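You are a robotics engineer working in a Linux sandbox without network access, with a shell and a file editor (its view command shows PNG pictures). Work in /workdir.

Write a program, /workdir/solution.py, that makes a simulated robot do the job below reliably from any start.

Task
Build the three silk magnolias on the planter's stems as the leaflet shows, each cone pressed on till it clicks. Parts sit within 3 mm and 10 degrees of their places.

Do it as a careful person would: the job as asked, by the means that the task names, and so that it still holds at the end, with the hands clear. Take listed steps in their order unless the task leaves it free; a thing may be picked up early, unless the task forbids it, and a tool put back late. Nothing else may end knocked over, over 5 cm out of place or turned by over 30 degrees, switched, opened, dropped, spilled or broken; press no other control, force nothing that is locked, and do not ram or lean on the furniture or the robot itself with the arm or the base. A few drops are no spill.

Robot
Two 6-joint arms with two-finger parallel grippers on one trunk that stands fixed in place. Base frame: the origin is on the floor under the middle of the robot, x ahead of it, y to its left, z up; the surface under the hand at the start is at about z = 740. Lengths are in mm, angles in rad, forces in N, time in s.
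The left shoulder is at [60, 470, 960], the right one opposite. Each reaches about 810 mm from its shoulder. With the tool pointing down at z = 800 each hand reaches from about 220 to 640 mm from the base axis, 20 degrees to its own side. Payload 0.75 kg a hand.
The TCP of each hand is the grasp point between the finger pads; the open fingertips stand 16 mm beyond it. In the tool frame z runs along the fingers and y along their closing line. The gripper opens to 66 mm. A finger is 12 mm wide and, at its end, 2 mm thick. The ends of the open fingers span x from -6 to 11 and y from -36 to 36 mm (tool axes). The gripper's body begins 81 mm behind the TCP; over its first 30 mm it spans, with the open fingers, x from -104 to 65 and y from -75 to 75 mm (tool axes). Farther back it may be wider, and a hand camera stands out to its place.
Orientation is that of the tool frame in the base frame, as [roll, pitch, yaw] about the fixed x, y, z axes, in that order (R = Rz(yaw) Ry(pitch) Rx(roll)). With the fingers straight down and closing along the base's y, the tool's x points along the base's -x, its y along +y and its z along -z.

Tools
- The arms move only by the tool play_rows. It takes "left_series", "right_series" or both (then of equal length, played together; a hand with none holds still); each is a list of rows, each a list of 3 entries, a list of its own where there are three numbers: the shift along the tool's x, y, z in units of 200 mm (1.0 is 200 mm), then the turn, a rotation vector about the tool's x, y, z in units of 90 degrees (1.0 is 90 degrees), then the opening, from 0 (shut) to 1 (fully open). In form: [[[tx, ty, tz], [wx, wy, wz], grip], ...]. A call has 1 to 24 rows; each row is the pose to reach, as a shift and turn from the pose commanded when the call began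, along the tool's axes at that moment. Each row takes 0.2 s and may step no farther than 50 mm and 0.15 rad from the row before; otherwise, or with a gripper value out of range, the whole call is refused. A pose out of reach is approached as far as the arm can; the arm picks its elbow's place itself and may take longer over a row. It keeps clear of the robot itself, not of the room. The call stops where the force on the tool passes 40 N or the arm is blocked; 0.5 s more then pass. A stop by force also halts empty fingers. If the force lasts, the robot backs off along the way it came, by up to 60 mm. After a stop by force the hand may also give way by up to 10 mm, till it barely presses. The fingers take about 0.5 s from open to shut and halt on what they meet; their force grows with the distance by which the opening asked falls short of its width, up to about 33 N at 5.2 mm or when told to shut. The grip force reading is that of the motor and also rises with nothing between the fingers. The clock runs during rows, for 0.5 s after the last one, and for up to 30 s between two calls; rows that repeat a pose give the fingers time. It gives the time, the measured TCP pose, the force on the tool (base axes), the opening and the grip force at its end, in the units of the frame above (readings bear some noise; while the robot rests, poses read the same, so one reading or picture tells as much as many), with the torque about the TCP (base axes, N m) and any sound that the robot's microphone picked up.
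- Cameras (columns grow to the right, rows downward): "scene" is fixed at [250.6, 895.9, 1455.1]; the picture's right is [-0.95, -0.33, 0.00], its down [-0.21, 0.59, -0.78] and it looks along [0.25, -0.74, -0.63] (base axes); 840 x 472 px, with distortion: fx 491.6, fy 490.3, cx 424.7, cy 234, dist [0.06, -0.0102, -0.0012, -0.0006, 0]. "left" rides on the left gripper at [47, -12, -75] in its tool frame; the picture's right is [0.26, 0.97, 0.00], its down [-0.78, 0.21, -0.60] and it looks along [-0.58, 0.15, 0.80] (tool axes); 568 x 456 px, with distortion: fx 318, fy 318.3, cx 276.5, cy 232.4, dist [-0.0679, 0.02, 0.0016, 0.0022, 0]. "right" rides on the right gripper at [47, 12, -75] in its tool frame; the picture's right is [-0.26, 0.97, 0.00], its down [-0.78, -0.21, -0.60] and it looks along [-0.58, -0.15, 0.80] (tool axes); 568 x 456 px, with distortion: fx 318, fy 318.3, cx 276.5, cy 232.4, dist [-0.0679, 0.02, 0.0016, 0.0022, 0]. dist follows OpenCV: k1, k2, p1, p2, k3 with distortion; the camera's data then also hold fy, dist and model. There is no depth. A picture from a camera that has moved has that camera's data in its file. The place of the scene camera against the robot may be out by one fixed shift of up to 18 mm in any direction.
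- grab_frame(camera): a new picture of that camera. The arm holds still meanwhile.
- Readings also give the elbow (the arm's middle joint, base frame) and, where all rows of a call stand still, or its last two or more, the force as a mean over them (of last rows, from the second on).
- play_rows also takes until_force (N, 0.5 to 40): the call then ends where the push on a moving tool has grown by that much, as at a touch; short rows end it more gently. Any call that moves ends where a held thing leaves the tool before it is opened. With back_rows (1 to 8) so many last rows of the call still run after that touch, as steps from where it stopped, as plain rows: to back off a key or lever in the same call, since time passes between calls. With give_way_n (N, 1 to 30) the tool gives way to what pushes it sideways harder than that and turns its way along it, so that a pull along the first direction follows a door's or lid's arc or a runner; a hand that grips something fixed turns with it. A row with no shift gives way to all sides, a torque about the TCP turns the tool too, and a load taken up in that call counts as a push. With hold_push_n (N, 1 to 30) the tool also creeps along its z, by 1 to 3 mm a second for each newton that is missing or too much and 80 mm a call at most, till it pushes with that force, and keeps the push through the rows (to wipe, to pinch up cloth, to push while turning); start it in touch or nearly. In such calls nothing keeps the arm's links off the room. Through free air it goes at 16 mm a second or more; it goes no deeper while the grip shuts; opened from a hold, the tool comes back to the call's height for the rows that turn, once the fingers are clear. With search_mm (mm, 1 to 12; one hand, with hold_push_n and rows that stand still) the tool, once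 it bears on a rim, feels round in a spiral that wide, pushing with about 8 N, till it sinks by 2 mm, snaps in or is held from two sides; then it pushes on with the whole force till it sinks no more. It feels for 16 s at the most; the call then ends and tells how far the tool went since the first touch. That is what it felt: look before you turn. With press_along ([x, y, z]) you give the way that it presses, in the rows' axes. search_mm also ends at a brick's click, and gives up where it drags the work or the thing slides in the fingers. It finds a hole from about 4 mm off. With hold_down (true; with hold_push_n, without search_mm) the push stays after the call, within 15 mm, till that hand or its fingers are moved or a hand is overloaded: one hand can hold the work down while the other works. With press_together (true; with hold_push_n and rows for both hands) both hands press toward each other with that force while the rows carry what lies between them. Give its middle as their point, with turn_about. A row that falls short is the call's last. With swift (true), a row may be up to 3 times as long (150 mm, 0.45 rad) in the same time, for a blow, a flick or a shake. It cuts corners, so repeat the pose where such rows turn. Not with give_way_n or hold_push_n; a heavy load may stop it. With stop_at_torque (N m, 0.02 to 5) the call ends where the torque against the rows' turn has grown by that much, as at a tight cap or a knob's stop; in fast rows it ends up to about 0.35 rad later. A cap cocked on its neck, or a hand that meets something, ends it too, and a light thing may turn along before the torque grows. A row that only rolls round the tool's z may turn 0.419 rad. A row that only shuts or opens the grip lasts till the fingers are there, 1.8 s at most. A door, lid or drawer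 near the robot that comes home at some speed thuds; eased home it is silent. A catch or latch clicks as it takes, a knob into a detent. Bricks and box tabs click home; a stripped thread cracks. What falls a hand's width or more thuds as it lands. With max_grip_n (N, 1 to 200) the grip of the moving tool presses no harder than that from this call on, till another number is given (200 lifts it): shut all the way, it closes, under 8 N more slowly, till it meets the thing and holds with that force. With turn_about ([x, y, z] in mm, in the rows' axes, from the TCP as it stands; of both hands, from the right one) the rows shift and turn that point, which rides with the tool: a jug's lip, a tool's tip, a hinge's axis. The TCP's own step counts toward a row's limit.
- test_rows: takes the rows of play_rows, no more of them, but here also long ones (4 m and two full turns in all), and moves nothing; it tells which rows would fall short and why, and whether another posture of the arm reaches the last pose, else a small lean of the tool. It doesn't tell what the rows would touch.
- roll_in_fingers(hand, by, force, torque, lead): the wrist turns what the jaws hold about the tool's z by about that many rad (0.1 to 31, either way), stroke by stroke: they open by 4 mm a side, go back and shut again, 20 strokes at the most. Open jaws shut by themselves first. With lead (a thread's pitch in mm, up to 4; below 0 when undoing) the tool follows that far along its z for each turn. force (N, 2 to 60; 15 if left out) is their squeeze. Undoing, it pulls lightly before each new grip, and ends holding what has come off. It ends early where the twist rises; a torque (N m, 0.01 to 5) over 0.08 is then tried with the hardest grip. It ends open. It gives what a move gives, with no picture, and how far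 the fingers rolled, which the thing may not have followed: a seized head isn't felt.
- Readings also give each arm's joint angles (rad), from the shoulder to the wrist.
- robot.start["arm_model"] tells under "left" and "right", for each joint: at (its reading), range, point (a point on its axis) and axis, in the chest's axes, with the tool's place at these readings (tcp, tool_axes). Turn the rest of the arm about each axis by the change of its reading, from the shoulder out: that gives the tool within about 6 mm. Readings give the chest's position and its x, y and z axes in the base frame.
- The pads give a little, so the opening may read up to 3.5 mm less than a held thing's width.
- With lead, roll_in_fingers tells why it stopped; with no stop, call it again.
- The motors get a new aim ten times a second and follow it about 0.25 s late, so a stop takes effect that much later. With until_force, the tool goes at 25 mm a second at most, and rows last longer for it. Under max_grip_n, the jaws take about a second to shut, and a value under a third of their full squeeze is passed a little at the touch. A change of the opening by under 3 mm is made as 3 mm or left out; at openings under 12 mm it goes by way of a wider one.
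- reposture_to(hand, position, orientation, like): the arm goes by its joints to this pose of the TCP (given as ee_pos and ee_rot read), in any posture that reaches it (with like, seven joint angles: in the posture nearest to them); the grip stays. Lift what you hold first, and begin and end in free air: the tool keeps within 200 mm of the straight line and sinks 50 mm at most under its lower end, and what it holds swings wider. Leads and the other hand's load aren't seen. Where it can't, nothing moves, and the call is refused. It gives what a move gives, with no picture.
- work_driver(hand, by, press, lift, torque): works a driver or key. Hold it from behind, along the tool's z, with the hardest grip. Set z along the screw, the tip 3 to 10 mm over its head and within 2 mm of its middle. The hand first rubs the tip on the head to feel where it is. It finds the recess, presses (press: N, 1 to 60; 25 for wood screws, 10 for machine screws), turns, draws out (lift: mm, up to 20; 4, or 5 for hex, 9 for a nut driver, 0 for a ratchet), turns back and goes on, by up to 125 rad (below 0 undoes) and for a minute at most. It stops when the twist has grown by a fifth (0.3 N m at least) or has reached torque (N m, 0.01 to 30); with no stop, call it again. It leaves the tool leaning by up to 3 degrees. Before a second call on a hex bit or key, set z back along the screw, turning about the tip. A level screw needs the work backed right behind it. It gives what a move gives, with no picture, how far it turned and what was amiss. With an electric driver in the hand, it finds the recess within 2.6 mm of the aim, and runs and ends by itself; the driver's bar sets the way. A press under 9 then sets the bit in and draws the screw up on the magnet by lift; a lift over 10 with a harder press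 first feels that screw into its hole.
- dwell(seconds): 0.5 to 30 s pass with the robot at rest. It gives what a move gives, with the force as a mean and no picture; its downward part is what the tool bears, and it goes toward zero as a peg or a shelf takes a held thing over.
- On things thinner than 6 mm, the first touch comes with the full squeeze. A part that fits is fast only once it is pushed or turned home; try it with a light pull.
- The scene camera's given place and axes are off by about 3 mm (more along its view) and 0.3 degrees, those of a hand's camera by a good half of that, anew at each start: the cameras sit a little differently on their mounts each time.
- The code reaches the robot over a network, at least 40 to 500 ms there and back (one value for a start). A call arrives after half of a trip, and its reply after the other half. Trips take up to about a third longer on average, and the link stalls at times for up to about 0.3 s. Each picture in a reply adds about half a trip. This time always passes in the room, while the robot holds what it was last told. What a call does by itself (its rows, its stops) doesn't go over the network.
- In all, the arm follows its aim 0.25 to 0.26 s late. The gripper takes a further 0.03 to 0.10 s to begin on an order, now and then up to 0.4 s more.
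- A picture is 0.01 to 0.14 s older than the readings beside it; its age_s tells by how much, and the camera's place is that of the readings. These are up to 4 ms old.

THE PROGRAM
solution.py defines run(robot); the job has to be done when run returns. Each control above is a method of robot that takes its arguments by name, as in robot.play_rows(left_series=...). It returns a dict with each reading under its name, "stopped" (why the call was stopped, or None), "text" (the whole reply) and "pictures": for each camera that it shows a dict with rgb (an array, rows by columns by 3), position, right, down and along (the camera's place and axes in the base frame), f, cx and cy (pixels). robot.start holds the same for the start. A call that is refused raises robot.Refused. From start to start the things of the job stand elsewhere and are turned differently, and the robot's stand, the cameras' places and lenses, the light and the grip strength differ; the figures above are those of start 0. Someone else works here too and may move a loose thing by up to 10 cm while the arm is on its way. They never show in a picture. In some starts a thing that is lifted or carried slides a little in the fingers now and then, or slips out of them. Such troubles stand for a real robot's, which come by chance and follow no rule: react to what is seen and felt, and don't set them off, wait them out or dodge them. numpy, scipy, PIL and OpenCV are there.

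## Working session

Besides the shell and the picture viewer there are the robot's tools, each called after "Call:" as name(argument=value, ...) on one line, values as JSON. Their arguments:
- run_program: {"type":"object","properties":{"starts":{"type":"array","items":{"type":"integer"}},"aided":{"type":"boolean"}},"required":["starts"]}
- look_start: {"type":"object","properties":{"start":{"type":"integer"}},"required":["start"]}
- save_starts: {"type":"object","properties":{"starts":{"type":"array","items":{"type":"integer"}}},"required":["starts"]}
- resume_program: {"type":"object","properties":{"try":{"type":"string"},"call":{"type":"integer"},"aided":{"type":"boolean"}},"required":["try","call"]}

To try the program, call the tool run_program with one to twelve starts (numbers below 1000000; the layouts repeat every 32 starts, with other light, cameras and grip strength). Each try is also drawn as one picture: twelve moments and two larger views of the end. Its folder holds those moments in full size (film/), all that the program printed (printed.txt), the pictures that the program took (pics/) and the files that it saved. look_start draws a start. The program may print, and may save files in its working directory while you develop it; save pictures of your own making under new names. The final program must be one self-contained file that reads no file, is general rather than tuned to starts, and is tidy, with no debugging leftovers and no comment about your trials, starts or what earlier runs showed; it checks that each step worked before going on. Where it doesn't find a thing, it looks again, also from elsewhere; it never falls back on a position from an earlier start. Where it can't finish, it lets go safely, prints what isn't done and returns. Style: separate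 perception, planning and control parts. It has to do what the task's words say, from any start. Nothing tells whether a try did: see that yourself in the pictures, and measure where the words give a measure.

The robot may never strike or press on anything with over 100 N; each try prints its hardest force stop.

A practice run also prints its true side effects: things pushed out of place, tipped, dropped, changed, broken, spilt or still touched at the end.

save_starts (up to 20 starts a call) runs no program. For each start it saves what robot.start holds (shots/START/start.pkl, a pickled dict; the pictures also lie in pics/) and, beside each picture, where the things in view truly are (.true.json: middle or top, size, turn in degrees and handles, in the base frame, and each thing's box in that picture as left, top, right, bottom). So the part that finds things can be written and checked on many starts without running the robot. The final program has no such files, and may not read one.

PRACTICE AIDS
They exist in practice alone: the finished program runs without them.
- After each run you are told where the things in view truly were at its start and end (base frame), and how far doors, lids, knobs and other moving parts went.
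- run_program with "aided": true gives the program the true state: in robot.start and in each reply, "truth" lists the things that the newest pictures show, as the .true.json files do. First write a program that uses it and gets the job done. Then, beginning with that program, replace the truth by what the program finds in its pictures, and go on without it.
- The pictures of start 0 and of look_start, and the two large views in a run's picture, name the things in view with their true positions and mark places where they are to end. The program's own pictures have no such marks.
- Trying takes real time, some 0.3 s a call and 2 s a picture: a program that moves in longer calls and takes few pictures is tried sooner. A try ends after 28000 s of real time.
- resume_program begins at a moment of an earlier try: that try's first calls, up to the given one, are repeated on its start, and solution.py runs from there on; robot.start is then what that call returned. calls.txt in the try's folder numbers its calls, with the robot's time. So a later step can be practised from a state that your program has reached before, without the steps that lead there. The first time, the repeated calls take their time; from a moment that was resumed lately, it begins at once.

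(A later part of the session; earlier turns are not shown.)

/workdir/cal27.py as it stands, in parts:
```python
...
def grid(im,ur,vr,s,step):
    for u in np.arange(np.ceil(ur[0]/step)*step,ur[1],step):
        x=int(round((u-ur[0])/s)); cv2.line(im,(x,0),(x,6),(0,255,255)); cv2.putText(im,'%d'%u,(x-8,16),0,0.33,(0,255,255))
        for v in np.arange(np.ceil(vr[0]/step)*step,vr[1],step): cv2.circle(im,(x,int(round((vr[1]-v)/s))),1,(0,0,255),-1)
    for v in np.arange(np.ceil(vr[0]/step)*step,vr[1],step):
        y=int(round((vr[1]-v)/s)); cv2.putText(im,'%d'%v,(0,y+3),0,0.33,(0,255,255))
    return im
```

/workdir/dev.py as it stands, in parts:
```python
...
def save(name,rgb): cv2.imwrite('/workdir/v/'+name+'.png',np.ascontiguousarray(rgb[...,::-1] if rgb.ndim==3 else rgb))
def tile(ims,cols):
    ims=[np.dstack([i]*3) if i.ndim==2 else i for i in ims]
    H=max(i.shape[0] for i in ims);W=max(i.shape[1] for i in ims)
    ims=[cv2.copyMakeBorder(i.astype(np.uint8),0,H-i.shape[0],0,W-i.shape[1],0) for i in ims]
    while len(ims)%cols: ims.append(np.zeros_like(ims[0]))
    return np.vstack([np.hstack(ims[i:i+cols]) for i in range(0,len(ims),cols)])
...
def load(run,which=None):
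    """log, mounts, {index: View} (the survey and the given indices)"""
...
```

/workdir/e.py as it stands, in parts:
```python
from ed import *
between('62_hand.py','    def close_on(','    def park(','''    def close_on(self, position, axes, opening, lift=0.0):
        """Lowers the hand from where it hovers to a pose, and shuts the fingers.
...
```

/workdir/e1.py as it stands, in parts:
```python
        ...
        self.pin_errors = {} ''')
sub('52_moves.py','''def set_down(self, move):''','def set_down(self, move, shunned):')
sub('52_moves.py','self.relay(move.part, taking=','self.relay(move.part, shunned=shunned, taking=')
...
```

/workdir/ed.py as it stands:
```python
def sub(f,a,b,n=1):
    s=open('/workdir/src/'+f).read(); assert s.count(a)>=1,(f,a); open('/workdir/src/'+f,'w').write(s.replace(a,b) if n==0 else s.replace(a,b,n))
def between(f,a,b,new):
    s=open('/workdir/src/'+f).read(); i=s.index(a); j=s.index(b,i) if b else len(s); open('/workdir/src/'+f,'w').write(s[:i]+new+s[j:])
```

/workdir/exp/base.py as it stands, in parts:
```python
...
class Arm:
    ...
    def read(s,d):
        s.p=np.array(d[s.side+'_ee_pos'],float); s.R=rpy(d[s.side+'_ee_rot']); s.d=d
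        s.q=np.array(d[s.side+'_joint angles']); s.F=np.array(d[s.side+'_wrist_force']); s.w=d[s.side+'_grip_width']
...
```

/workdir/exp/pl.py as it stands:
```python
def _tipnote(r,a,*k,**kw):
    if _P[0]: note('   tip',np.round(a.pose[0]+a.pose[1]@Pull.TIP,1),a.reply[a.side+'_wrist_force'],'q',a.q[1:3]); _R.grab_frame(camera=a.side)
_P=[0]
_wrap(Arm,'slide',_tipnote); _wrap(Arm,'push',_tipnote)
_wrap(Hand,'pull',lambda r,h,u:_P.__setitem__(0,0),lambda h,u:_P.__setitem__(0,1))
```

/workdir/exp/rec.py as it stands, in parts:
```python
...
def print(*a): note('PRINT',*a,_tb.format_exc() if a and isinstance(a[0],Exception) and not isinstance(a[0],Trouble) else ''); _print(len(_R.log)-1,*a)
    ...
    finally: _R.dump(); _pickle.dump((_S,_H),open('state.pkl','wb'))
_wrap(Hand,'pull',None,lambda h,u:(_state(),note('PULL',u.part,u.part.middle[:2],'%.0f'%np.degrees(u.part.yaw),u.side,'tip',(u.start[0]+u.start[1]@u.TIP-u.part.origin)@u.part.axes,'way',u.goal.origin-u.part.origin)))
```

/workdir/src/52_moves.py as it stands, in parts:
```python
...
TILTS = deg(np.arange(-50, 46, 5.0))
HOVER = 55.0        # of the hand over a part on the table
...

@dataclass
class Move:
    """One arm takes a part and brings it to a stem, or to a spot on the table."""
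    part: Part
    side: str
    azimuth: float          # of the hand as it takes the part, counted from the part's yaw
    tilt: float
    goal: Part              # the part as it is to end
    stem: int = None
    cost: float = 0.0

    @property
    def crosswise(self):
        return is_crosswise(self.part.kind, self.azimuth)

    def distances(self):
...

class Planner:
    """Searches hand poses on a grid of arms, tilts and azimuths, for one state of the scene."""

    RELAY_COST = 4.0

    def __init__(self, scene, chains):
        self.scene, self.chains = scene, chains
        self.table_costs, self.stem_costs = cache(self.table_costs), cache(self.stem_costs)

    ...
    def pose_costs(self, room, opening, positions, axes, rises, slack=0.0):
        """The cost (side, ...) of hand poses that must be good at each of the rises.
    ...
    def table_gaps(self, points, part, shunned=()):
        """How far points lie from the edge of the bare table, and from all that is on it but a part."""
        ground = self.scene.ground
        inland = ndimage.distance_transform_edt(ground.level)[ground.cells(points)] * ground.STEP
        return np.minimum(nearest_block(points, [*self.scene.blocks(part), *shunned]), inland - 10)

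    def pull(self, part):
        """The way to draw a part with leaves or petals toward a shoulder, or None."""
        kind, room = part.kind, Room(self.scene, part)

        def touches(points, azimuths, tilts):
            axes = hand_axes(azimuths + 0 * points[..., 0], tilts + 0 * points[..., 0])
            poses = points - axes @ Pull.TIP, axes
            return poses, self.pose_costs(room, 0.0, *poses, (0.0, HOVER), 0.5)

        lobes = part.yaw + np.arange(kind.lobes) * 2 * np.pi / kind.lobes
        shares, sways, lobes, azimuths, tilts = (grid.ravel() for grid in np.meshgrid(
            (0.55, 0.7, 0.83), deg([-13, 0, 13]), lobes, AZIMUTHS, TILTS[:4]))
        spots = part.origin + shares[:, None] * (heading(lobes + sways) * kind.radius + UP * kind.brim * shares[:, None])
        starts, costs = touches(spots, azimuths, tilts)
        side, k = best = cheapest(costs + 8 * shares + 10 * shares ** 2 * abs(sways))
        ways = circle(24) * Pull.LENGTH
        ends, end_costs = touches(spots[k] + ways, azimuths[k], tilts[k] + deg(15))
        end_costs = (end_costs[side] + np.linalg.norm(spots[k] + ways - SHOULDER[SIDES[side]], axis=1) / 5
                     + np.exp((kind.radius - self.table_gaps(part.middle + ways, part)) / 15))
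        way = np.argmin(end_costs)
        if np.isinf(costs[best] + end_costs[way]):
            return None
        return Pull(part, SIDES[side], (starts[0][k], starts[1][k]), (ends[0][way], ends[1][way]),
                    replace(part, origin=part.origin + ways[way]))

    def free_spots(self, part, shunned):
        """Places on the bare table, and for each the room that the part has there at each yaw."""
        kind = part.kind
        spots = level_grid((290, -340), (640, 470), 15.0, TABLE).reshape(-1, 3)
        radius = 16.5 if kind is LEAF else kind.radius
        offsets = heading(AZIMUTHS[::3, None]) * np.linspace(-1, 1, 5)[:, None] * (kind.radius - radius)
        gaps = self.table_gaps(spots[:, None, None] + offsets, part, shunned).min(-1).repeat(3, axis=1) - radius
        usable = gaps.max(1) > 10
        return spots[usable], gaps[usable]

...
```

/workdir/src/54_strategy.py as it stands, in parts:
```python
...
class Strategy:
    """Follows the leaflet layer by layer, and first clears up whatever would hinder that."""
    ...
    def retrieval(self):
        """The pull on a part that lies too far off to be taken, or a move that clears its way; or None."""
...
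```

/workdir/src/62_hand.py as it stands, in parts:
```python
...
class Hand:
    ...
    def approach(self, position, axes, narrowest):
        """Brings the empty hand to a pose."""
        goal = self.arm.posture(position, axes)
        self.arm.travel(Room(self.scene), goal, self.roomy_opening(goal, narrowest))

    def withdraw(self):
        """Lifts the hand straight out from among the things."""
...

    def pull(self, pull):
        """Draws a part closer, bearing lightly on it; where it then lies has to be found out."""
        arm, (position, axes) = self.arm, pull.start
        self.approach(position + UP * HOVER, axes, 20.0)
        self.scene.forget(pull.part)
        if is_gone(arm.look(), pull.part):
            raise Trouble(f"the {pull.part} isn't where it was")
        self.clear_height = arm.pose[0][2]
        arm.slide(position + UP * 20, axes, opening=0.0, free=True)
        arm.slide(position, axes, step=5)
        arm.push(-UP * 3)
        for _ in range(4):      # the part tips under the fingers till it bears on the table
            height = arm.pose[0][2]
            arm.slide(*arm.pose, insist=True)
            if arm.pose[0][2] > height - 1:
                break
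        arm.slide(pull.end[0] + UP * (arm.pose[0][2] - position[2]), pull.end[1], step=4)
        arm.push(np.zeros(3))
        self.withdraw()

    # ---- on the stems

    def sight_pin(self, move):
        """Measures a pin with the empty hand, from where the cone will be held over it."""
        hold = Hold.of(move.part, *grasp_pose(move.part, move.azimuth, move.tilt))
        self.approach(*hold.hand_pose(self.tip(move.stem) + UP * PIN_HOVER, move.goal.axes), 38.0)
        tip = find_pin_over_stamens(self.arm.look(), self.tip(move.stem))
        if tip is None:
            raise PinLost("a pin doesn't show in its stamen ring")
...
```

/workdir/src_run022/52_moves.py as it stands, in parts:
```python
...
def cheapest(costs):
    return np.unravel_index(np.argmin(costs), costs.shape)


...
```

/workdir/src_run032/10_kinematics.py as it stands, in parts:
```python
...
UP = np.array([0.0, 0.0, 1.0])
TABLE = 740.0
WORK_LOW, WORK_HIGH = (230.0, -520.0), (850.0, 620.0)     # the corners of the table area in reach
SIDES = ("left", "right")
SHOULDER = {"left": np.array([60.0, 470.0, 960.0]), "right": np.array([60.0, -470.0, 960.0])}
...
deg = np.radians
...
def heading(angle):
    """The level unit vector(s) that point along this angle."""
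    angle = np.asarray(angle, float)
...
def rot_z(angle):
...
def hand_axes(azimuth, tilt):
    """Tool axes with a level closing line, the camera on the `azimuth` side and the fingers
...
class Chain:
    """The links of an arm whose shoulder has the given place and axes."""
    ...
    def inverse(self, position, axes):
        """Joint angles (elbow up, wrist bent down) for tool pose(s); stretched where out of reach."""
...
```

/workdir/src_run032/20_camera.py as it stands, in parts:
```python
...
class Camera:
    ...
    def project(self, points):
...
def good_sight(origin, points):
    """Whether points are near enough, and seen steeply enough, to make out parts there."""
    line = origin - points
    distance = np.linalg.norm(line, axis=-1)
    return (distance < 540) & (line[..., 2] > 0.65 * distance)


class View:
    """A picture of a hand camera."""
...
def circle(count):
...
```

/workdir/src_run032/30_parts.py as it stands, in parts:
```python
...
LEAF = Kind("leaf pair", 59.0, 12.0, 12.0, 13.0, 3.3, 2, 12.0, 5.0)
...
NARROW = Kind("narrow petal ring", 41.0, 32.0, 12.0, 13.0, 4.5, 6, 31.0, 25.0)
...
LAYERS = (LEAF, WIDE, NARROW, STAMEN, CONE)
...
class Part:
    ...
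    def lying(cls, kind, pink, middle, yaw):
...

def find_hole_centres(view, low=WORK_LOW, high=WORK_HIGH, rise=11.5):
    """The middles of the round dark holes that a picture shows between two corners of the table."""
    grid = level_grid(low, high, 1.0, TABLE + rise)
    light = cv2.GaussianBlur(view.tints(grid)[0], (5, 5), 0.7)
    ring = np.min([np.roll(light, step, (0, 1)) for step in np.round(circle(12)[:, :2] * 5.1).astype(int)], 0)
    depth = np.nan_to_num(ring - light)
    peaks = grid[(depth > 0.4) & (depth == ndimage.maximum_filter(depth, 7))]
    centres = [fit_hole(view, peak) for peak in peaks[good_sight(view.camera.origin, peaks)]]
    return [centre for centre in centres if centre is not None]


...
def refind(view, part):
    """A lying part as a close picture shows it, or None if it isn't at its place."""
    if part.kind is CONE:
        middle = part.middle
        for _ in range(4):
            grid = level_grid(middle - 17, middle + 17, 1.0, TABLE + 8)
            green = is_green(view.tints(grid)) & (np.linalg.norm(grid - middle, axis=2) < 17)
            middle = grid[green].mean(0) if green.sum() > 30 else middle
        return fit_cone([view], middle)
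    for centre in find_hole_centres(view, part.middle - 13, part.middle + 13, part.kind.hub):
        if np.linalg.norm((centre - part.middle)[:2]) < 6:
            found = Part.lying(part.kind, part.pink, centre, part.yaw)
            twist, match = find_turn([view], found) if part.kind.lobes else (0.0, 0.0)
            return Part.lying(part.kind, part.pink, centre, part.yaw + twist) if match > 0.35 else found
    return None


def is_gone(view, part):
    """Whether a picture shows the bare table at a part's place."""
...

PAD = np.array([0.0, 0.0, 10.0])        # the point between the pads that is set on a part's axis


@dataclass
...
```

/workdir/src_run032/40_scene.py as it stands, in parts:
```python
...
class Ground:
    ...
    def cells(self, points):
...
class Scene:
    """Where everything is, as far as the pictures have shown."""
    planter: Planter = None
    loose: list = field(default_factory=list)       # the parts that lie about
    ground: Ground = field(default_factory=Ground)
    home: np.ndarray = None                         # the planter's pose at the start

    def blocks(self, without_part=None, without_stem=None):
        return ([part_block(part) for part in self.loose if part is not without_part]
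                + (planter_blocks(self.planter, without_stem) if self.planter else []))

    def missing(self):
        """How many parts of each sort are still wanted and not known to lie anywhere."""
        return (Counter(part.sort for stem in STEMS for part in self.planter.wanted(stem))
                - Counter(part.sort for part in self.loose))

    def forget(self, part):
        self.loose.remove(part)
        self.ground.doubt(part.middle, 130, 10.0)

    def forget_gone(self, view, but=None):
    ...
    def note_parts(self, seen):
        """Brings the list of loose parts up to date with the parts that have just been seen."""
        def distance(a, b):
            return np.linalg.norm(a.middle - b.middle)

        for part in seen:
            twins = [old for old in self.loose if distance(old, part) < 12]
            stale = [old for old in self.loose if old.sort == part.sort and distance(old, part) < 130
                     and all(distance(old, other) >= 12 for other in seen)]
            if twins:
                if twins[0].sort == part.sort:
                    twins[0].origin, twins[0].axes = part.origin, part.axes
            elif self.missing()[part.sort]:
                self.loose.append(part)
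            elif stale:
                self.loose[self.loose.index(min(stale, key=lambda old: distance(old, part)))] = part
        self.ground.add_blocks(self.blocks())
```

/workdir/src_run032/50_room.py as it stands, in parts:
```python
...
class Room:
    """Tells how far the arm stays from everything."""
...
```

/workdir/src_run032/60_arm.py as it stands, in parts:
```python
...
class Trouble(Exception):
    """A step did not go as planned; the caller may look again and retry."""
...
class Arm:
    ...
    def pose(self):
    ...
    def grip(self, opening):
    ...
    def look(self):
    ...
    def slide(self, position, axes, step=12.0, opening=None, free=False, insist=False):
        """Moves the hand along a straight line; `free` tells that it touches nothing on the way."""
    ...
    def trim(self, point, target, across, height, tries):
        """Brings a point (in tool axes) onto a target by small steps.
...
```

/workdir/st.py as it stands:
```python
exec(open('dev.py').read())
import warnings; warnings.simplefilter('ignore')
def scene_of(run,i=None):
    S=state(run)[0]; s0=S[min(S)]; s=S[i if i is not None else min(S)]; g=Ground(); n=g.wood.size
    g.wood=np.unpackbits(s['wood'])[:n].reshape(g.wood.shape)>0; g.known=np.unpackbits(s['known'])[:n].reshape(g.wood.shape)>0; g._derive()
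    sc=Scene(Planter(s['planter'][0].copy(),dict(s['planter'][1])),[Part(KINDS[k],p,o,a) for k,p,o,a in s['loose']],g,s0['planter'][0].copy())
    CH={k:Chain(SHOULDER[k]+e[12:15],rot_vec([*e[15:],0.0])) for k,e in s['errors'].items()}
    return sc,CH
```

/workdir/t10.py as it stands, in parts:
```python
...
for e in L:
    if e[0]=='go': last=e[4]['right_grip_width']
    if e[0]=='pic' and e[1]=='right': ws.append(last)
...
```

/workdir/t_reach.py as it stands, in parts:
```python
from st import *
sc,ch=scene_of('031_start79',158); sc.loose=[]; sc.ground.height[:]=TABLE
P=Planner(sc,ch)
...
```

```bash
cd /workdir && cat runs/035*/notes.txt runs/036*/notes.txt | cut -c1-200
```

```text
2 0 PULL leaf pair [ 729.58 -135.48] 11 right tip [-32.45  -0.     1.51] way [-47.63 -27.5    0.  ]
6 290    tip [ 699.  -140.4  763.3] [-15.1, -7.2, 5.5] q [1.11 0.88]
8 292    tip [ 700.3 -140.7  747.3] [-9.7, -4.4, 6.0] q [1.15 0.86]
10 293   push -3.0 [ 699.6 -141.5  754.3] [-8.0, -3.2, 8.0]
10 293    tip [ 701.  -140.9  747.2] [-8.0, -3.2, 8.0] q [1.15 0.87]
12 295    tip [ 701.1 -140.9  747.2] [-7.6, -3.5, 8.0] q [1.15 0.87]
14 299    tip [ 647.5 -169.7  743. ] [12.1, 6.8, -6.7] q [1.03 0.99]
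16 300   push 0.0 [ 647.3 -170.   750.7] [0.4, 0.0, -5.9]
16 300    tip [ 646.7 -170.3  743.5] [0.4, 0.0, -5.9] q [1.03 0.99]
18 303    tip [ 647.2 -169.9  791.6] [1.3, 0.6, -6.8] q [0.94 0.99]
21 309 look right [ 544. -169. 1139.] missing [('leaf pair', False, 1)]
24 318 look right [ 620. -306. 1079.] missing [('leaf pair', False, 1)]
24 318 MOVE leaf pair [ 718. -147.] right [200. -50.] -> [530. -25.] 17.0
26 331   refind None TRUE d[-0. -1.  0.] yaw-1 tilt0
26 331 PRINT the leaf pair isn't where it was 
28 337 look right [ 621. -307. 1080.] missing [('leaf pair', False, 1)]
31 346 look right [ 545. -171. 1144.] missing [('leaf pair', False, 1)]
31 346 MOVE leaf pair [ 718. -147.] right [200. -50.] -> [530. -25.] 17.0
33 359   refind None TRUE d[ 0. -1.  0.] yaw-0 tilt0
33 359 PRINT the leaf pair isn't where it was 
34 364 PRINT Not done: stem 1 still lacks: wide petal ring, narrow petal ring, stamen ring, cone 
34 364 PRINT Not done: stem 3 still lacks: wide petal ring, narrow petal ring, stamen ring, cone 
34 364 PRINT Not done: stem 2 still lacks: leaf pair, pink wide petal ring, pink narrow petal ring, stamen ring, cone 
34 364 END
2 0 PULL pink narrow petal ring [ 811.19 -291.38] -16 right tip [-33.16  -7.66  17.22] way [-55.   0.   0.]
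6 699    tip [ 777.5 -288.5  778.4] [-17.7, -4.9, 5.7] q [1.16 0.78]
8 702    tip [ 778.9 -289.2  758.7] [-21.8, -6.0, 5.1] q [1.21 0.75]
10 703   push -3.0 [ 774.9 -290.2  759.4] [-13.0, -2.9, 3.8]
10 703    tip [ 776.8 -289.6  752.5] [-13.0, -2.9, 3.8] q [1.22 0.75]
12 704    tip [ 776.8 -289.6  752.3] [-11.0, -2.1, 4.1] q [1.22 0.75]
14 708    tip [ 718.8 -292.   744.7] [20.9, 5.5, -8.0] q [1.09 0.9 ]
16 709   push 0.0 [ 718.9 -291.8  753.7] [10.9, 2.7, -7.0]
16 709    tip [ 718.9 -291.7  746.5] [10.9, 2.7, -7.0] q [1.09 0.9 ]
18 712    tip [ 719.1 -291.6  813.8] [1.0, -0.5, -5.7] q [0.97 0.89]
21 718 look right [ 602. -301. 1080.] missing [('narrow petal ring', True, 1)]
24 726 look right [ 644. -447. 1081.] missing [('narrow petal ring', True, 1)]
24 726 PULL pink narrow petal ring [ 809.45 -302.56] 20 right tip [-34.03  -0.    17.22] way [-55.   0.   0.]
27 733    tip [ 778.  -313.5  776.7] [-16.6, -5.6, 6.1] q [1.15 0.81]
29 735    tip [ 778.  -313.7  757.5] [-16.4, -4.7, 5.9] q [1.19 0.79]
31 736   push -3.0 [ 776.  -314.8  761.3] [-8.9, -3.8, 4.4]
31 736    tip [ 778.  -314.6  754.4] [-8.9, -3.8, 4.4] q [1.19 0.79]
33 737    tip [ 778.  -314.7  754.2] [-8.4, -3.4, 4.8] q [1.19 0.79]
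35 741    tip [ 718.4 -315.7  745.6] [20.9, 5.7, -9.0] q [1.07 0.95]
37 742   push 0.0 [ 718.3 -314.8  754.7] [5.3, 1.5, -6.6]
37 742    tip [ 718.3 -314.8  747.4] [5.3, 1.5, -6.6] q [1.06 0.95]
39 745    tip [ 717.9 -315.   807.4] [5.0, 1.1, -5.9] q [0.96 0.94]
42 751 look right [ 603. -299. 1079.] missing [('narrow petal ring', True, 1)]
45 759 look right [ 643. -448. 1084.] missing [('narrow petal ring', True, 1)]
45 759 PULL pink narrow petal ring [ 805.66 -298.32] 18 right tip [-28.7   -0.    12.25] way [-55.   0.   0.]
48 767    tip [ 778.9 -306.5  773.7] [-17.3, -4.8, 5.6] q [1.16 0.8 ]
50 769    tip [ 779.5 -306.8  753.7] [-8.1, -2.0, 4.1] q [1.2  0.78]
52 770   push -3.0 [ 776.8 -307.2  758.3] [-19.9, -6.0, 6.8]
52 770    tip [ 778.8 -306.9  751.4] [-19.9, -6.0, 6.8] q [1.21 0.78]
54 772    tip [ 779.  -306.8  751.4] [-19.2, -5.1, 7.0] q [1.21 0.78]
56 775    tip [ 721.2 -306.9  744.7] [20.9, 5.4, -9.2] q [1.08 0.92]
58 777   push 0.0 [ 721.  -306.9  755.1] [18.8, 5.3, -7.6]
58 777    tip [ 721.1 -306.9  747.9] [18.8, 5.3, -7.6] q [1.07 0.92]
60 779    tip [ 720.1 -306.6  805.2] [1.7, 1.1, -7.1] q [0.97 0.92]
62 783 PRINT Not done: stem 1 still lacks: stamen ring, cone 
62 783 PRINT Not done: stem 3 still lacks: stamen ring, cone 
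62 783 PRINT Not done: stem 2 still lacks: pink narrow petal ring, stamen ring, cone 
62 783 END
```

```bash
cd /workdir && export OMP_NUM_THREADS=1 OPENBLAS_NUM_THREADS=1 && ls runs/035_start79/pics | head -30 | tr '\n' ' '; python3 - <<'E'
exec(open('dev.py').read())
def pics(run):
    return {int(os.path.basename(f).split('_')[0]):f for f in glob.glob(f'runs/{run}/pics/*.png')}
for run,name in (('035_start79','a'),('036_start102','b')):
    P=pics(run); print(sorted(P))
    ks=sorted(P)
    L=pickle.load(open(f'runs/{run}/log.pkl','rb'))
    g=[i for i,l in enumerate(L) if l[0]=='grab_frame']; print(g)
E
```

```text
191_left.json 191_left.png 192_right.json 192_right.png 193_left.json 193_left.png 194_right.json 194_right.png 197_right.json 197_right.png 199_right.json 199_right.png 201_right.json 201_right.png 203_right.json 203_right.png 206_right.json 206_right.png 208_right.json 208_right.png 210_right.json 210_right.png 212_right.json 212_right.png 214_right.json 214_right.png 218_right.json 218_right.png 220_right.json 220_right.png [191, 192, 193, 194, 197, 199, 201, 203, 206, 208, 210, 212, 214, 218, 220, 223, 226, 229]
[1, 2, 5, 7, 9, 11, 13, 15, 17, 19, 21, 24, 26, 28, 31, 33]
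[419, 420, 421, 422, 425, 427, 429, 431, 433, 435, 437, 439, 441, 444, 447, 449, 451, 453, 455, 457, 459, 461, 463, 466, 468, 470, 472, 475, 477, 479, 481, 483]
[1, 2, 5, 7, 9, 11, 13, 15, 17, 19, 21, 24, 26, 28, 30, 32, 34, 36, 38, 40, 42, 45, 47, 49, 51, 53, 55, 57, 59, 61]
```

```bash
cd /workdir && export OMP_NUM_THREADS=1 OPENBLAS_NUM_THREADS=1 && python3 - <<'E'
exec(open('dev.py').read())
rd=lambda run,k:cv2.imread(glob.glob(f'runs/{run}/pics/{k}_*.png')[0])[...,::-1]
ims=[rd('035_start79',k) for k in (197,199,201,206,208,220)]+[rd('036_start102',k) for k in (425,427,429,431,435,439)]
save('a',tile([cv2.resize(i,None,fx=0.75,fy=0.75,interpolation=cv2.INTER_AREA) for i in ims],3))
E
```

```text
(no output)
```

View /workdir/v/a.png

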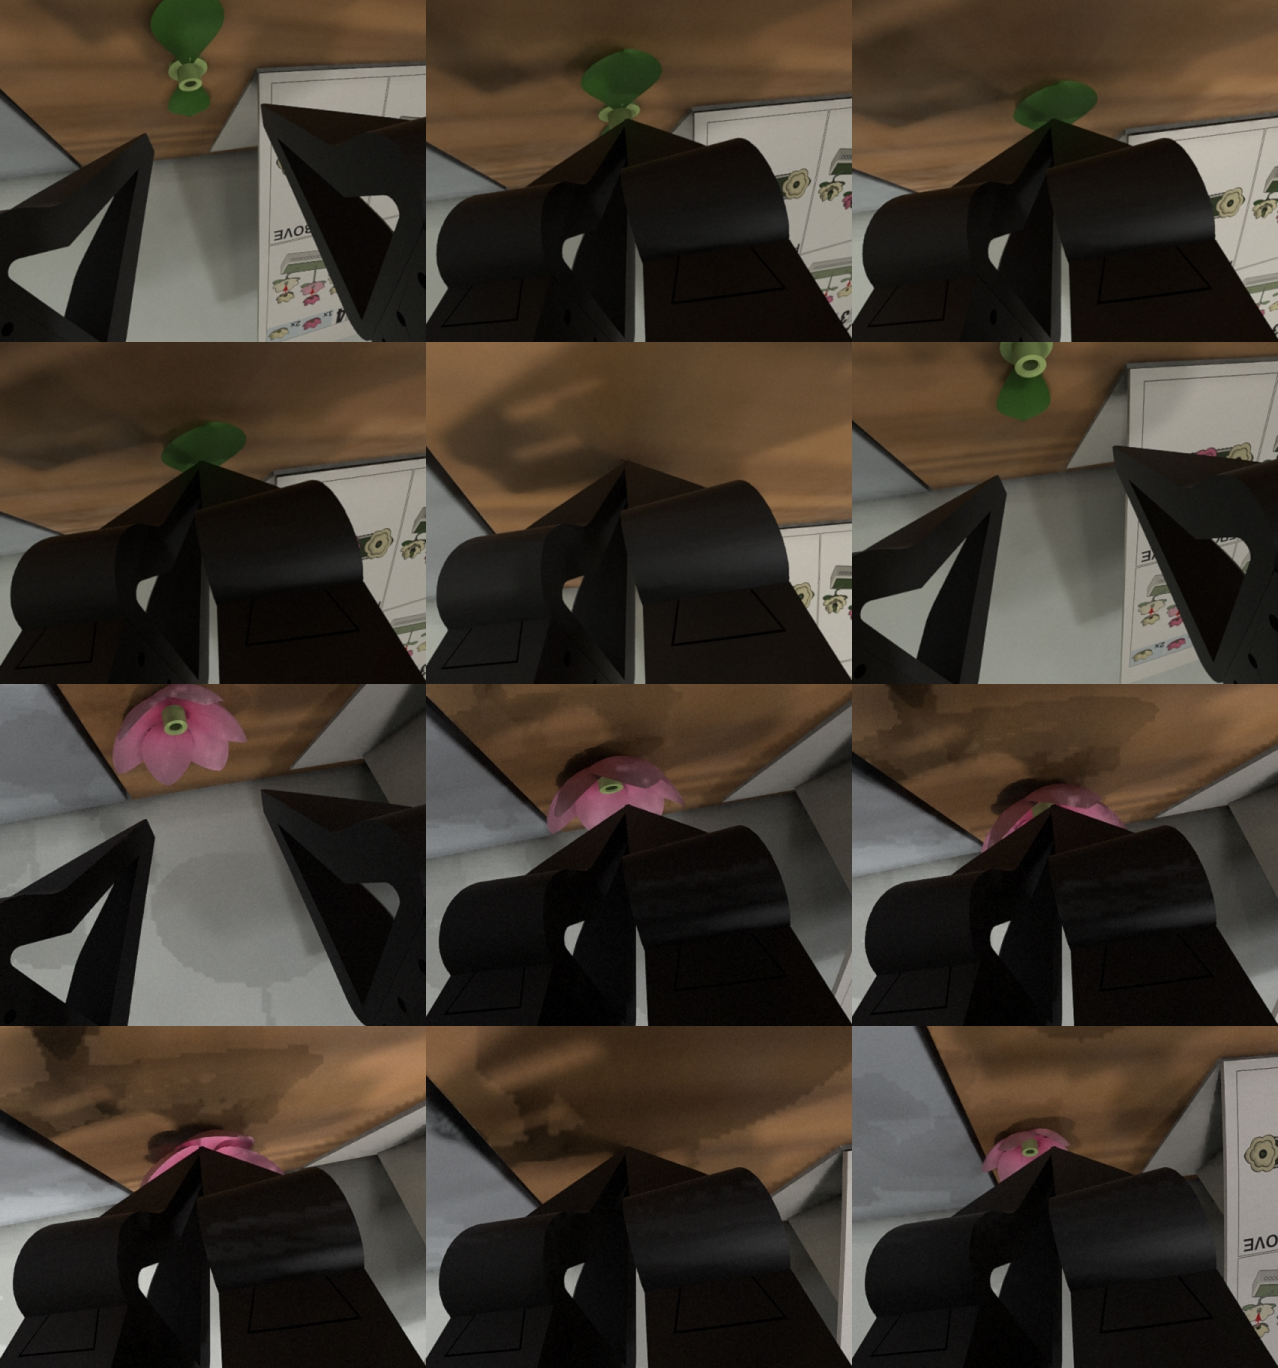

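```bash
cd /workdir && export OMP_NUM_THREADS=1 OPENBLAS_NUM_THREADS=1 && cat > t_ref.py <<'E'
exec(open('dev.py').read())
import re,collections
# outcome of the close look by tilt
C=collections.defaultdict(lambda:[0,0])
for f in sorted(glob.glob('runs/0[23]*/notes.txt')):
    last=None
    for l in open(f):
        m=re.search(r'MOVE (.*?) \[.*?\] \w+ \[\s*(-?[\d.]+)\s+(-?[\d.]+)\s*\]',l)
        if m: last=(m[1].replace('pink ','').split()[0],round(float(m[3])))
        if 'refind' in l and last and last[1]<=-30: C[last]['None' in l]+=1; last=None
for k in sorted(C): print(k,C[k])
L,M,V=load('031_start79',[])
L2=pickle.load(open('runs/035_start79/log.pkl','rb'))
for i,k in ((26,220),(33,229)):
    p=dict(L2[i][2]['pictures']['right']); p['rgb']=cv2.imread(f'runs/035_start79/pics/{k}_right.png')[...,::-1].copy()
    v=View(p,M['right'],L2[i-1][2]['right_grip_width']); part=Part.lying(LEAF,False,(718,-147),deg(4))
    top=part.origin+UP*12; line=v.camera.origin-top
    print(v.camera.project(top),line[2]/np.linalg.norm(line),refind(v,part))
    g=good_sight; good_sight=lambda o,p:np.ones(np.shape(p)[:-1],bool); r=refind(v,part); print('  relaxed',r and (r.middle,np.degrees(r.yaw))); good_sight=g
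E
python3 t_ref.py; grep -n "good_sight" src/*.py
```

```text
('cone', -50) [1, 0]
('cone', -45) [20, 0]
('cone', -40) [205, 0]
('cone', -35) [28, 0]
('cone', -30) [1, 0]
('leaf', -50) [0, 2]
('leaf', -45) [2, 0]
('leaf', -40) [6, 0]
('leaf', -35) [5, 0]
('leaf', -30) [6, 1]
('narrow', -45) [2, 1]
('narrow', -35) [1, 1]
('narrow', -30) [1, 0]
('stamen', -40) [2, 0]
('wide', -45) [2, 0]
('wide', -35) [1, 0]
[235.58  30.04] 0.615565400048318 None
  relaxed (array([ 718.27, -146.32,  746.  ]), np.float64(4.0))
[244.44  31.62] 0.6064781840413863 None
  relaxed (array([ 717.95, -146.66,  746.  ]), np.float64(4.0))
src/20_camera.py:106:def good_sight(origin, points):
src/30_parts.py:93:    centres = [fit_hole(view, peak) for peak in peaks[good_sight(view.camera.origin, peaks)]]
src/30_parts.py:152:                and good_sight(view.camera.origin, middle)
src/40_scene.py:24:        self.unseen[np.isfinite(tints[0]) & good_sight(eye, self.grid) & planter.shows(eye, self.grid)] *= 0.35
src/40_scene.py:123:            if part is not but and good_sight(view.camera.origin, part.middle) and is_gone(view, part):
src/56_lookouts.py:48:            seen = free[rows, columns] & good_sight(eyes, points) & scene.planter.shows(eyes, points)
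```

```bash
cd /workdir && export OMP_NUM_THREADS=1 OPENBLAS_NUM_THREADS=1 && python3 - <<'E'
exec(open('ed.py').read())
sub('20_camera.py','def good_sight(origin, points):','def good_sight(origin, points, steepness=0.65):')
sub('20_camera.py','(line[..., 2] > 0.65 * distance)','(line[..., 2] > steepness * distance)')
sub('30_parts.py','def find_hole_centres(view, low=WORK_LOW, high=WORK_HIGH, rise=11.5):','def find_hole_centres(view, low=WORK_LOW, high=WORK_HIGH, rise=11.5, steepness=0.65):')
sub('30_parts.py','peaks[good_sight(view.camera.origin, peaks)]','peaks[good_sight(view.camera.origin, peaks, steepness)]')
sub('30_parts.py','part.middle + 13, part.kind.hub):','part.middle + 13, part.kind.hub, 0.4):')
sub('40_scene.py','''    ground: Ground = field(default_factory=Ground)
    home: np.ndarray = None                         # the planter's pose at the start
''','''    ground: Ground = field(default_factory=Ground)
    home: np.ndarray = None                         # the planter's pose at the start
    lost: list = field(default_factory=list)        # the parts that didn't show at their places
''')
sub('40_scene.py','''        self.loose.remove(part)
        self.ground.doubt''','''        self.loose.remove(part)
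        self.lost.append(part)
        self.ground.doubt''')
sub('40_scene.py','''            elif self.missing()[part.sort]:
                self.loose.append(part)
''','''            elif self.missing()[part.sort]:
                part.mishaps = next((old.mishaps for old in self.lost if distance(old, part) < 5), [])
                self.loose.append(part)
''')
between('52_moves.py','@dataclass\nclass Pull:','class Planner:','''@dataclass
class Pull:
    """One arm pinches the near leaf or petal of a part that is too far off to take, and draws the part closer."""
    part: Part
    side: str
    position: np.ndarray    # the tool's, as it pinches
    axes: np.ndarray
    opening: float
    goal: Part              # the part as it is to end

    LENGTH = 55.0
    RUN_UP = 45.0           # along the fingers


''')
between('52_moves.py','    def pull(self, part):','    def free_spots','''    def pull(self, part):
        """The pull that draws a part toward a shoulder, by the edges of a leaf or the faces of a petal; or None."""
        kind, room = part.kind, Room(self.scene, part)
        opening, rolls = (48.0, [0.0]) if kind is LEAF else (20.0, deg([-90, 90]))
        lobes, shares, skews, tilts, rolls = (grid.ravel() for grid in np.meshgrid(
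            part.yaw + np.arange(kind.lobes) * 2 * np.pi / kind.lobes, np.arange(0.55, 0.8, 0.04),
            deg(np.arange(-60, 61, 5)), TILTS[:4], rolls))
        axes = hand_axes(lobes + skews, tilts) @ rot_z(rolls)
        positions = (part.origin + heading(lobes) * (kind.radius * shares)[:, None] - axes @ FINGERTIPS
                     + UP * np.maximum(kind.height * shares ** 2, 5.5)[:, None])
        costs = sum(self.pose_costs(room, opening, positions - back * axes[..., 2], axes, (0.0,), 0.5)
                    for back in (0.0, Pull.RUN_UP)) / 2 + 15 * shares + 4 * skews ** 2
        side, k = best = cheapest(costs)
        ways = circle(24) * Pull.LENGTH
        onward = (self.pose_costs(room, opening, positions[k] + ways, axes[[k] * len(ways)], (0.0, HOVER), 0.5)[side]
                  + np.linalg.norm(part.middle + ways - SHOULDER[SIDES[side]], axis=1) / 3
                  + np.exp((kind.radius - self.table_gaps(part.middle + ways, part)) / 15))
        goal = replace(part, origin=part.origin + ways[np.argmin(onward)])
        found = np.isfinite(costs[best] + onward.min())
        return Pull(part, SIDES[side], positions[k], axes[k], opening, goal) if found else None

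''')
sub('30_parts.py','''PAD = np.array([0.0, 0.0, 10.0])        # the point between the pads that is set on a part's axis
''','''PAD = np.array([0.0, 0.0, 10.0])        # the point between the pads that is set on a part's axis
FINGERTIPS = np.array([0.0, 0.0, 16.0])
''')
between('62_hand.py','    def pull(self, pull):','    # ---- on the stems','''    def pull(self, pull):
        """Draws a part closer by a leaf or petal; where it then lies has to be found out."""
        arm, part, axes = self.arm, pull.part, pull.axes
        run_up, way = Pull.RUN_UP * axes[:, 2], pull.goal.origin - part.origin
        self.approach(pull.position - run_up, axes, pull.opening)
        self.scene.forget(part)
        if is_gone(arm.look(), part):
            raise Trouble(f"the {part} isn't where it was")
        self.clear_height = pull.position[2] + HOVER
        arm.slide(pull.position, axes, 6, pull.opening)
        arm.trim(FINGERTIPS, pull.position + axes @ FINGERTIPS, 2.0, 1.5, 2)
        try:
            arm.grip(0.0)
            arm.slide(pull.position + way + UP * 2, axes, 4)
        finally:
            arm.grip(pull.opening)
        arm.slide(arm.pose[0] - run_up, axes, 6)
        self.withdraw()

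''')
E
sed -i "s/(u.start\[0\]+u.start\[1\]@u.TIP-u.part.origin)/(u.position+u.axes@FINGERTIPS-u.part.origin)/" exp/rec.py
sed -i "s/Pull.TIP/FINGERTIPS/; s/_wrap(Arm,'push',_tipnote)/_wrap(Arm,'grip',_tipnote); _wrap(Arm,'trim',_tipnote)/" exp/pl.py
cat > t_pull.py <<'E'
exec(open('/workdir/st.py').read())
for run,i in (('031_start79',158),('032_start102',377)):
    sc,CH=scene_of(run,i)
    t=time.time(); u=Strategy(sc,CH).retrieval(); print(run,time.time()-t)
    if u: 
        p=u.part; tip=u.position+u.axes@FINGERTIPS; way=u.goal.origin-p.origin; print(u.side,tip,(tip-p.origin)@p.axes,way,np.degrees(np.arccos(-u.axes[2,2])),*[CH[u.side].inverse(x,u.axes) for x in (u.position-45*u.axes[:,2],u.position,u.position+way,u.position+way-45*u.axes[:,2])])
sc,CH=scene_of('031_start79',158); sc.ground.height[:]=TABLE
P=Planner(Scene(None,[],sc.ground),{k:Chain(SHOULDER[k]) for k in SIDES})
Planner.table_gaps=lambda s,p,*a:np.full(len(p),100.)
for kind in LAYERS[:3]:
    out=[]
    for yaw in (0,15,30,45,60,75,90):
        for D in range(730,800,2):
            p=Part.lying(kind,False,SHOULDER['right']+heading(deg(20))*D,deg(20+yaw))
            if not P.pull(p): break
        out.append(D-2)
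    print(kind.name,out)
E
python3 t_pull.py
```

```text
031_start79 0.16061782836914062
right [ 697.72 -141.67  745.5 ] [-32.45  -0.     5.5 ] [-47.63 -27.5    0.  ] 40.00000000000001 [ 0.51  0.98  1.05 -0.21  0.43  0.3 ] [ 0.5   1.18  0.76 -0.17  0.51  0.25] [ 0.5   0.96  1.23 -0.3   0.28  0.39] [ 0.5   0.8   1.42 -0.36  0.25  0.46]
032_start102 0.07132959365844727
leaf pair [784, 782, 778, 770, 760, 740, 728]
wide petal ring [784, 784, 778, 784, 784, 784, 778]
narrow petal ring [776, 776, 772, 776, 776, 776, 772]
```

```bash
cd /workdir && export OMP_NUM_THREADS=1 OPENBLAS_NUM_THREADS=1 && python3 - <<'E'
exec(open('/workdir/st.py').read())
sc,CH=scene_of('032_start102',377)
p=[p for p in sc.loose if p.kind is NARROW][0]
h=sc.ground.height
im=np.clip((h-TABLE)*4,0,255).astype(np.uint8); im=np.dstack([im,im,sc.ground.level*120]).astype(np.uint8)
for q in sc.loose: im[sc.ground.cells(q.middle)]=(255,0,0)
save('a',cv2.resize(im[::-1,::-1],None,fx=4,fy=4,interpolation=cv2.INTER_NEAREST))
print(Planner(sc,CH).pull(p))
h0=h.copy(); sc.ground.height=np.where(h0<=TABLE+25,TABLE,h0)
u=Planner(sc,CH).pull(p); print(u)
sc.ground.height=h0*0+TABLE
u=Planner(sc,CH).pull(p); print(u)
E
```

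```text
None
None
None
```

View /workdir/v/a.png

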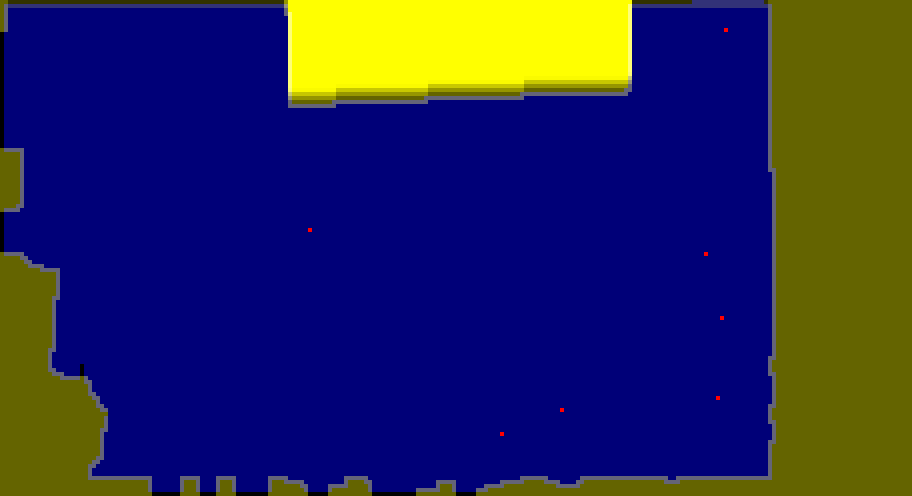

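```bash
cd /workdir && export OMP_NUM_THREADS=1 OPENBLAS_NUM_THREADS=1 && python3 - <<'E'
exec(open('ed.py').read())
sub('52_moves.py','''np.arange(0.55, 0.8, 0.04),
            deg(np.arange(-60, 61, 5)), TILTS[:4], rolls))''','''np.arange(0.55, 0.84, 0.04),
            deg(np.arange(-60, 61, 5)), deg([-54, -52, -50, -45, -40]), rolls))''')
E
python3 t_pull.py && python3 build.py exp/rec.py exp/res.py exp/pl.py
```

```text
031_start79 0.14900422096252441
right [ 697.72 -141.67  745.5 ] [-32.45  -0.     5.5 ] [-47.63 -27.5    0.  ] 40.00000000000001 [ 0.51  0.98  1.05 -0.21  0.43  0.3 ] [ 0.5   1.18  0.76 -0.17  0.51  0.25] [ 0.5   0.96  1.23 -0.3   0.28  0.39] [ 0.5   0.8   1.42 -0.36  0.25  0.46]
032_start102 0.05500173568725586
right [ 778.48 -282.    762.04] [-34.03  -0.    22.04] [-55.   0.   0.] 52.0 [ 0.33  1.    1.1  -0.91  0.25 -0.51] [ 0.31  1.21  0.76 -0.6   0.34 -0.85] [ 0.34  1.    1.2  -1.34  0.22 -0.06] [ 0.36  0.84  1.43 -1.63  0.23  0.25]
leaf pair [788, 786, 780, 772, 762, 742, 728]
wide petal ring [790, 788, 782, 788, 790, 788, 782]
narrow petal ring [782, 780, 776, 780, 782, 780, 776]
```

Call:
resume_program(try="031_start79", call=156, aided=true)

```text
start 79: the program ran to its end; ended at 396 s after 65 calls; force stops 0; side effects: none; picture: runs/037_start79/film.png
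truly, at the start (base frame, mm): stem planter middle [568.0, 239.0, 847.0], turned -104.0 degrees; leaf pair middle [559.0, 418.0, 746.0], turned 0.0 degrees; wide petal ring middle [341.0, 537.0, 751.0], turned 86.0 degrees; narrow petal ring middle [359.0, -128.0, 756.0], turned -28.0 degrees; stamen ring middle [354.0, 212.0, 745.0], turned -82.0 degrees; leaf pair middle [603.0, -9.0, 746.0], turned -22.0 degrees; wide petal ring middle [374.0, 383.0, 751.0], turned 112.0 degrees; narrow petal ring middle [480.0, -142.0, 756.0], turned -3.0 degrees; stamen ring middle [491.0, 50.0, 745.0], turned -80.0 degrees; leaf pair middle [635.0, -142.0, 746.0], turned 8.0 degrees; wide petal ring middle [626.0, 524.0, 751.0], turned -106.0 degrees; narrow petal ring middle [325.0, 53.0, 756.0], turned 92.0 degrees; stamen ring middle [266.0, -25.0, 745.0], turned -64.0 degrees; flower cone middle [455.0, 192.0, 748.0], turned 87.0 degrees; flower cone middle [398.0, 183.0, 748.0], turned -141.0 degrees; flower cone middle [429.0, 0.0, 748.0], turned 146.0 degrees
truly, at the end (base frame, mm): stem planter middle [568.0, 239.0, 847.0], turned -104.0 degrees; leaf pair middle [539.0, 119.0, 861.0], turned 78.0 degrees; wide petal ring middle [341.0, 537.0, 751.0], turned 86.0 degrees; narrow petal ring middle [359.0, -128.0, 756.0], turned -28.0 degrees; stamen ring middle [354.0, 212.0, 745.0], turned -82.0 degrees; leaf pair middle [599.0, 360.0, 861.0], turned 76.0 degrees; wide petal ring middle [374.0, 383.0, 751.0], turned 112.0 degrees; narrow petal ring middle [480.0, -142.0, 756.0], turned -3.0 degrees; stamen ring middle [491.0, 50.0, 745.0], turned -80.0 degrees; leaf pair middle [569.0, 239.0, 906.0], turned 76.0 degrees; wide petal ring middle [626.0, 524.0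, 751.0], turned -106.0 degrees; narrow petal ring middle [325.0, 53.0, 756.0], turned 92.0 degrees; stamen ring middle [266.0, -25.0, 745.0], turned -64.0 degrees; flower cone middle [410.0, 259.0, 747.0], turned -141.0 degrees; flower cone middle [398.0, 183.0, 748.0], turned -141.0 degrees; flower cone middle [429.0, 0.0, 748.0], turned 146.0 degrees
63 Not done: stem 1 still lacks: wide petal ring, narrow petal ring, stamen ring, cone
63 Not done: stem 3 still lacks: wide petal ring, narrow petal ring, stamen ring, cone
63 Not done: stem 2 still lacks: pink wide petal ring, pink narrow petal ring, stamen ring, cone
```

Call:
resume_program(try="032_start102", call=376, aided=true)

```text
start 102: the program ran to its end; ended at 806 s after 66 calls; force stops 0; side effects: none; picture: runs/038_start102/film.png
truly, at the start (base frame, mm): stem planter middle [523.0, 117.0, 847.0], turned 91.0 degrees; leaf pair middle [629.0, 257.0, 746.0], turned 119.0 degrees; wide petal ring middle [388.0, 446.0, 751.0], turned 89.0 degrees; narrow petal ring middle [378.0, -180.0, 756.0], turned 22.0 degrees; stamen ring middle [446.0, -12.0, 745.0], turned -35.0 degrees; leaf pair middle [521.0, -124.0, 746.0], turned 100.0 degrees; wide petal ring middle [362.0, 296.0, 751.0], turned -9.0 degrees; narrow petal ring middle [726.0, -260.0, 756.0], turned -74.0 degrees; stamen ring middle [306.0, -10.0, 745.0], turned -28.0 degrees; leaf pair middle [626.0, -208.0, 746.0], turned -84.0 degrees; wide petal ring middle [546.0, 433.0, 751.0], turned -8.0 degrees; narrow petal ring middle [407.0, 159.0, 756.0], turned -156.0 degrees; stamen ring middle [430.0, 37.0, 745.0], turned 98.0 degrees; flower cone middle [385.0, -17.0, 748.0], turned 117.0 degrees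; flower cone middle [619.0, 52.0, 748.0], turned -30.0 degrees; flower cone middle [447.0, -285.0, 748.0], turned -41.0 degrees
truly, at the end (base frame, mm): stem planter middle [454.0, 104.0, 847.0], turned 94.0 degrees; leaf pair middle [446.0, 227.0, 861.0], turned 91.0 degrees; wide petal ring middle [445.0, 227.0, 878.0], turned -148.0 degrees; narrow petal ring middle [463.0, -21.0, 895.0], turned -88.0 degrees; stamen ring middle [349.0, -279.0, 745.0], turned 160.0 degrees; leaf pair middle [463.0, -19.0, 861.0], turned 91.0 degrees; wide petal ring middle [456.0, 103.0, 923.0], turned -27.0 degrees; narrow petal ring middle [453.0, 103.0, 940.0], turned -148.0 degrees; stamen ring middle [306.0, -10.0, 745.0], turned -28.0 degrees; leaf pair middle [454.0, 103.0, 906.0], turned -85.0 degrees; wide petal ring middle [463.0, -18.0, 878.0], turned 93.0 degrees; narrow petal ring middle [448.0, 227.0, 895.0], turned -27.0 degrees; stamen ring middle [333.0, -84.0, 745.0], turned 48.0 degrees; flower cone middle [528.0, -260.0, 747.0], turned 110.0 degrees; flower cone middle [558.0, 233.0, 747.0], turned 172.0 degrees; flower cone middle [447.0, -285.0, 748.0], turned -41.0 degrees
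64 Not done: stem 1 still lacks: stamen ring, cone
64 Not done: stem 3 still lacks: stamen ring, cone
64 Not done: stem 2 still lacks: stamen ring, cone
```

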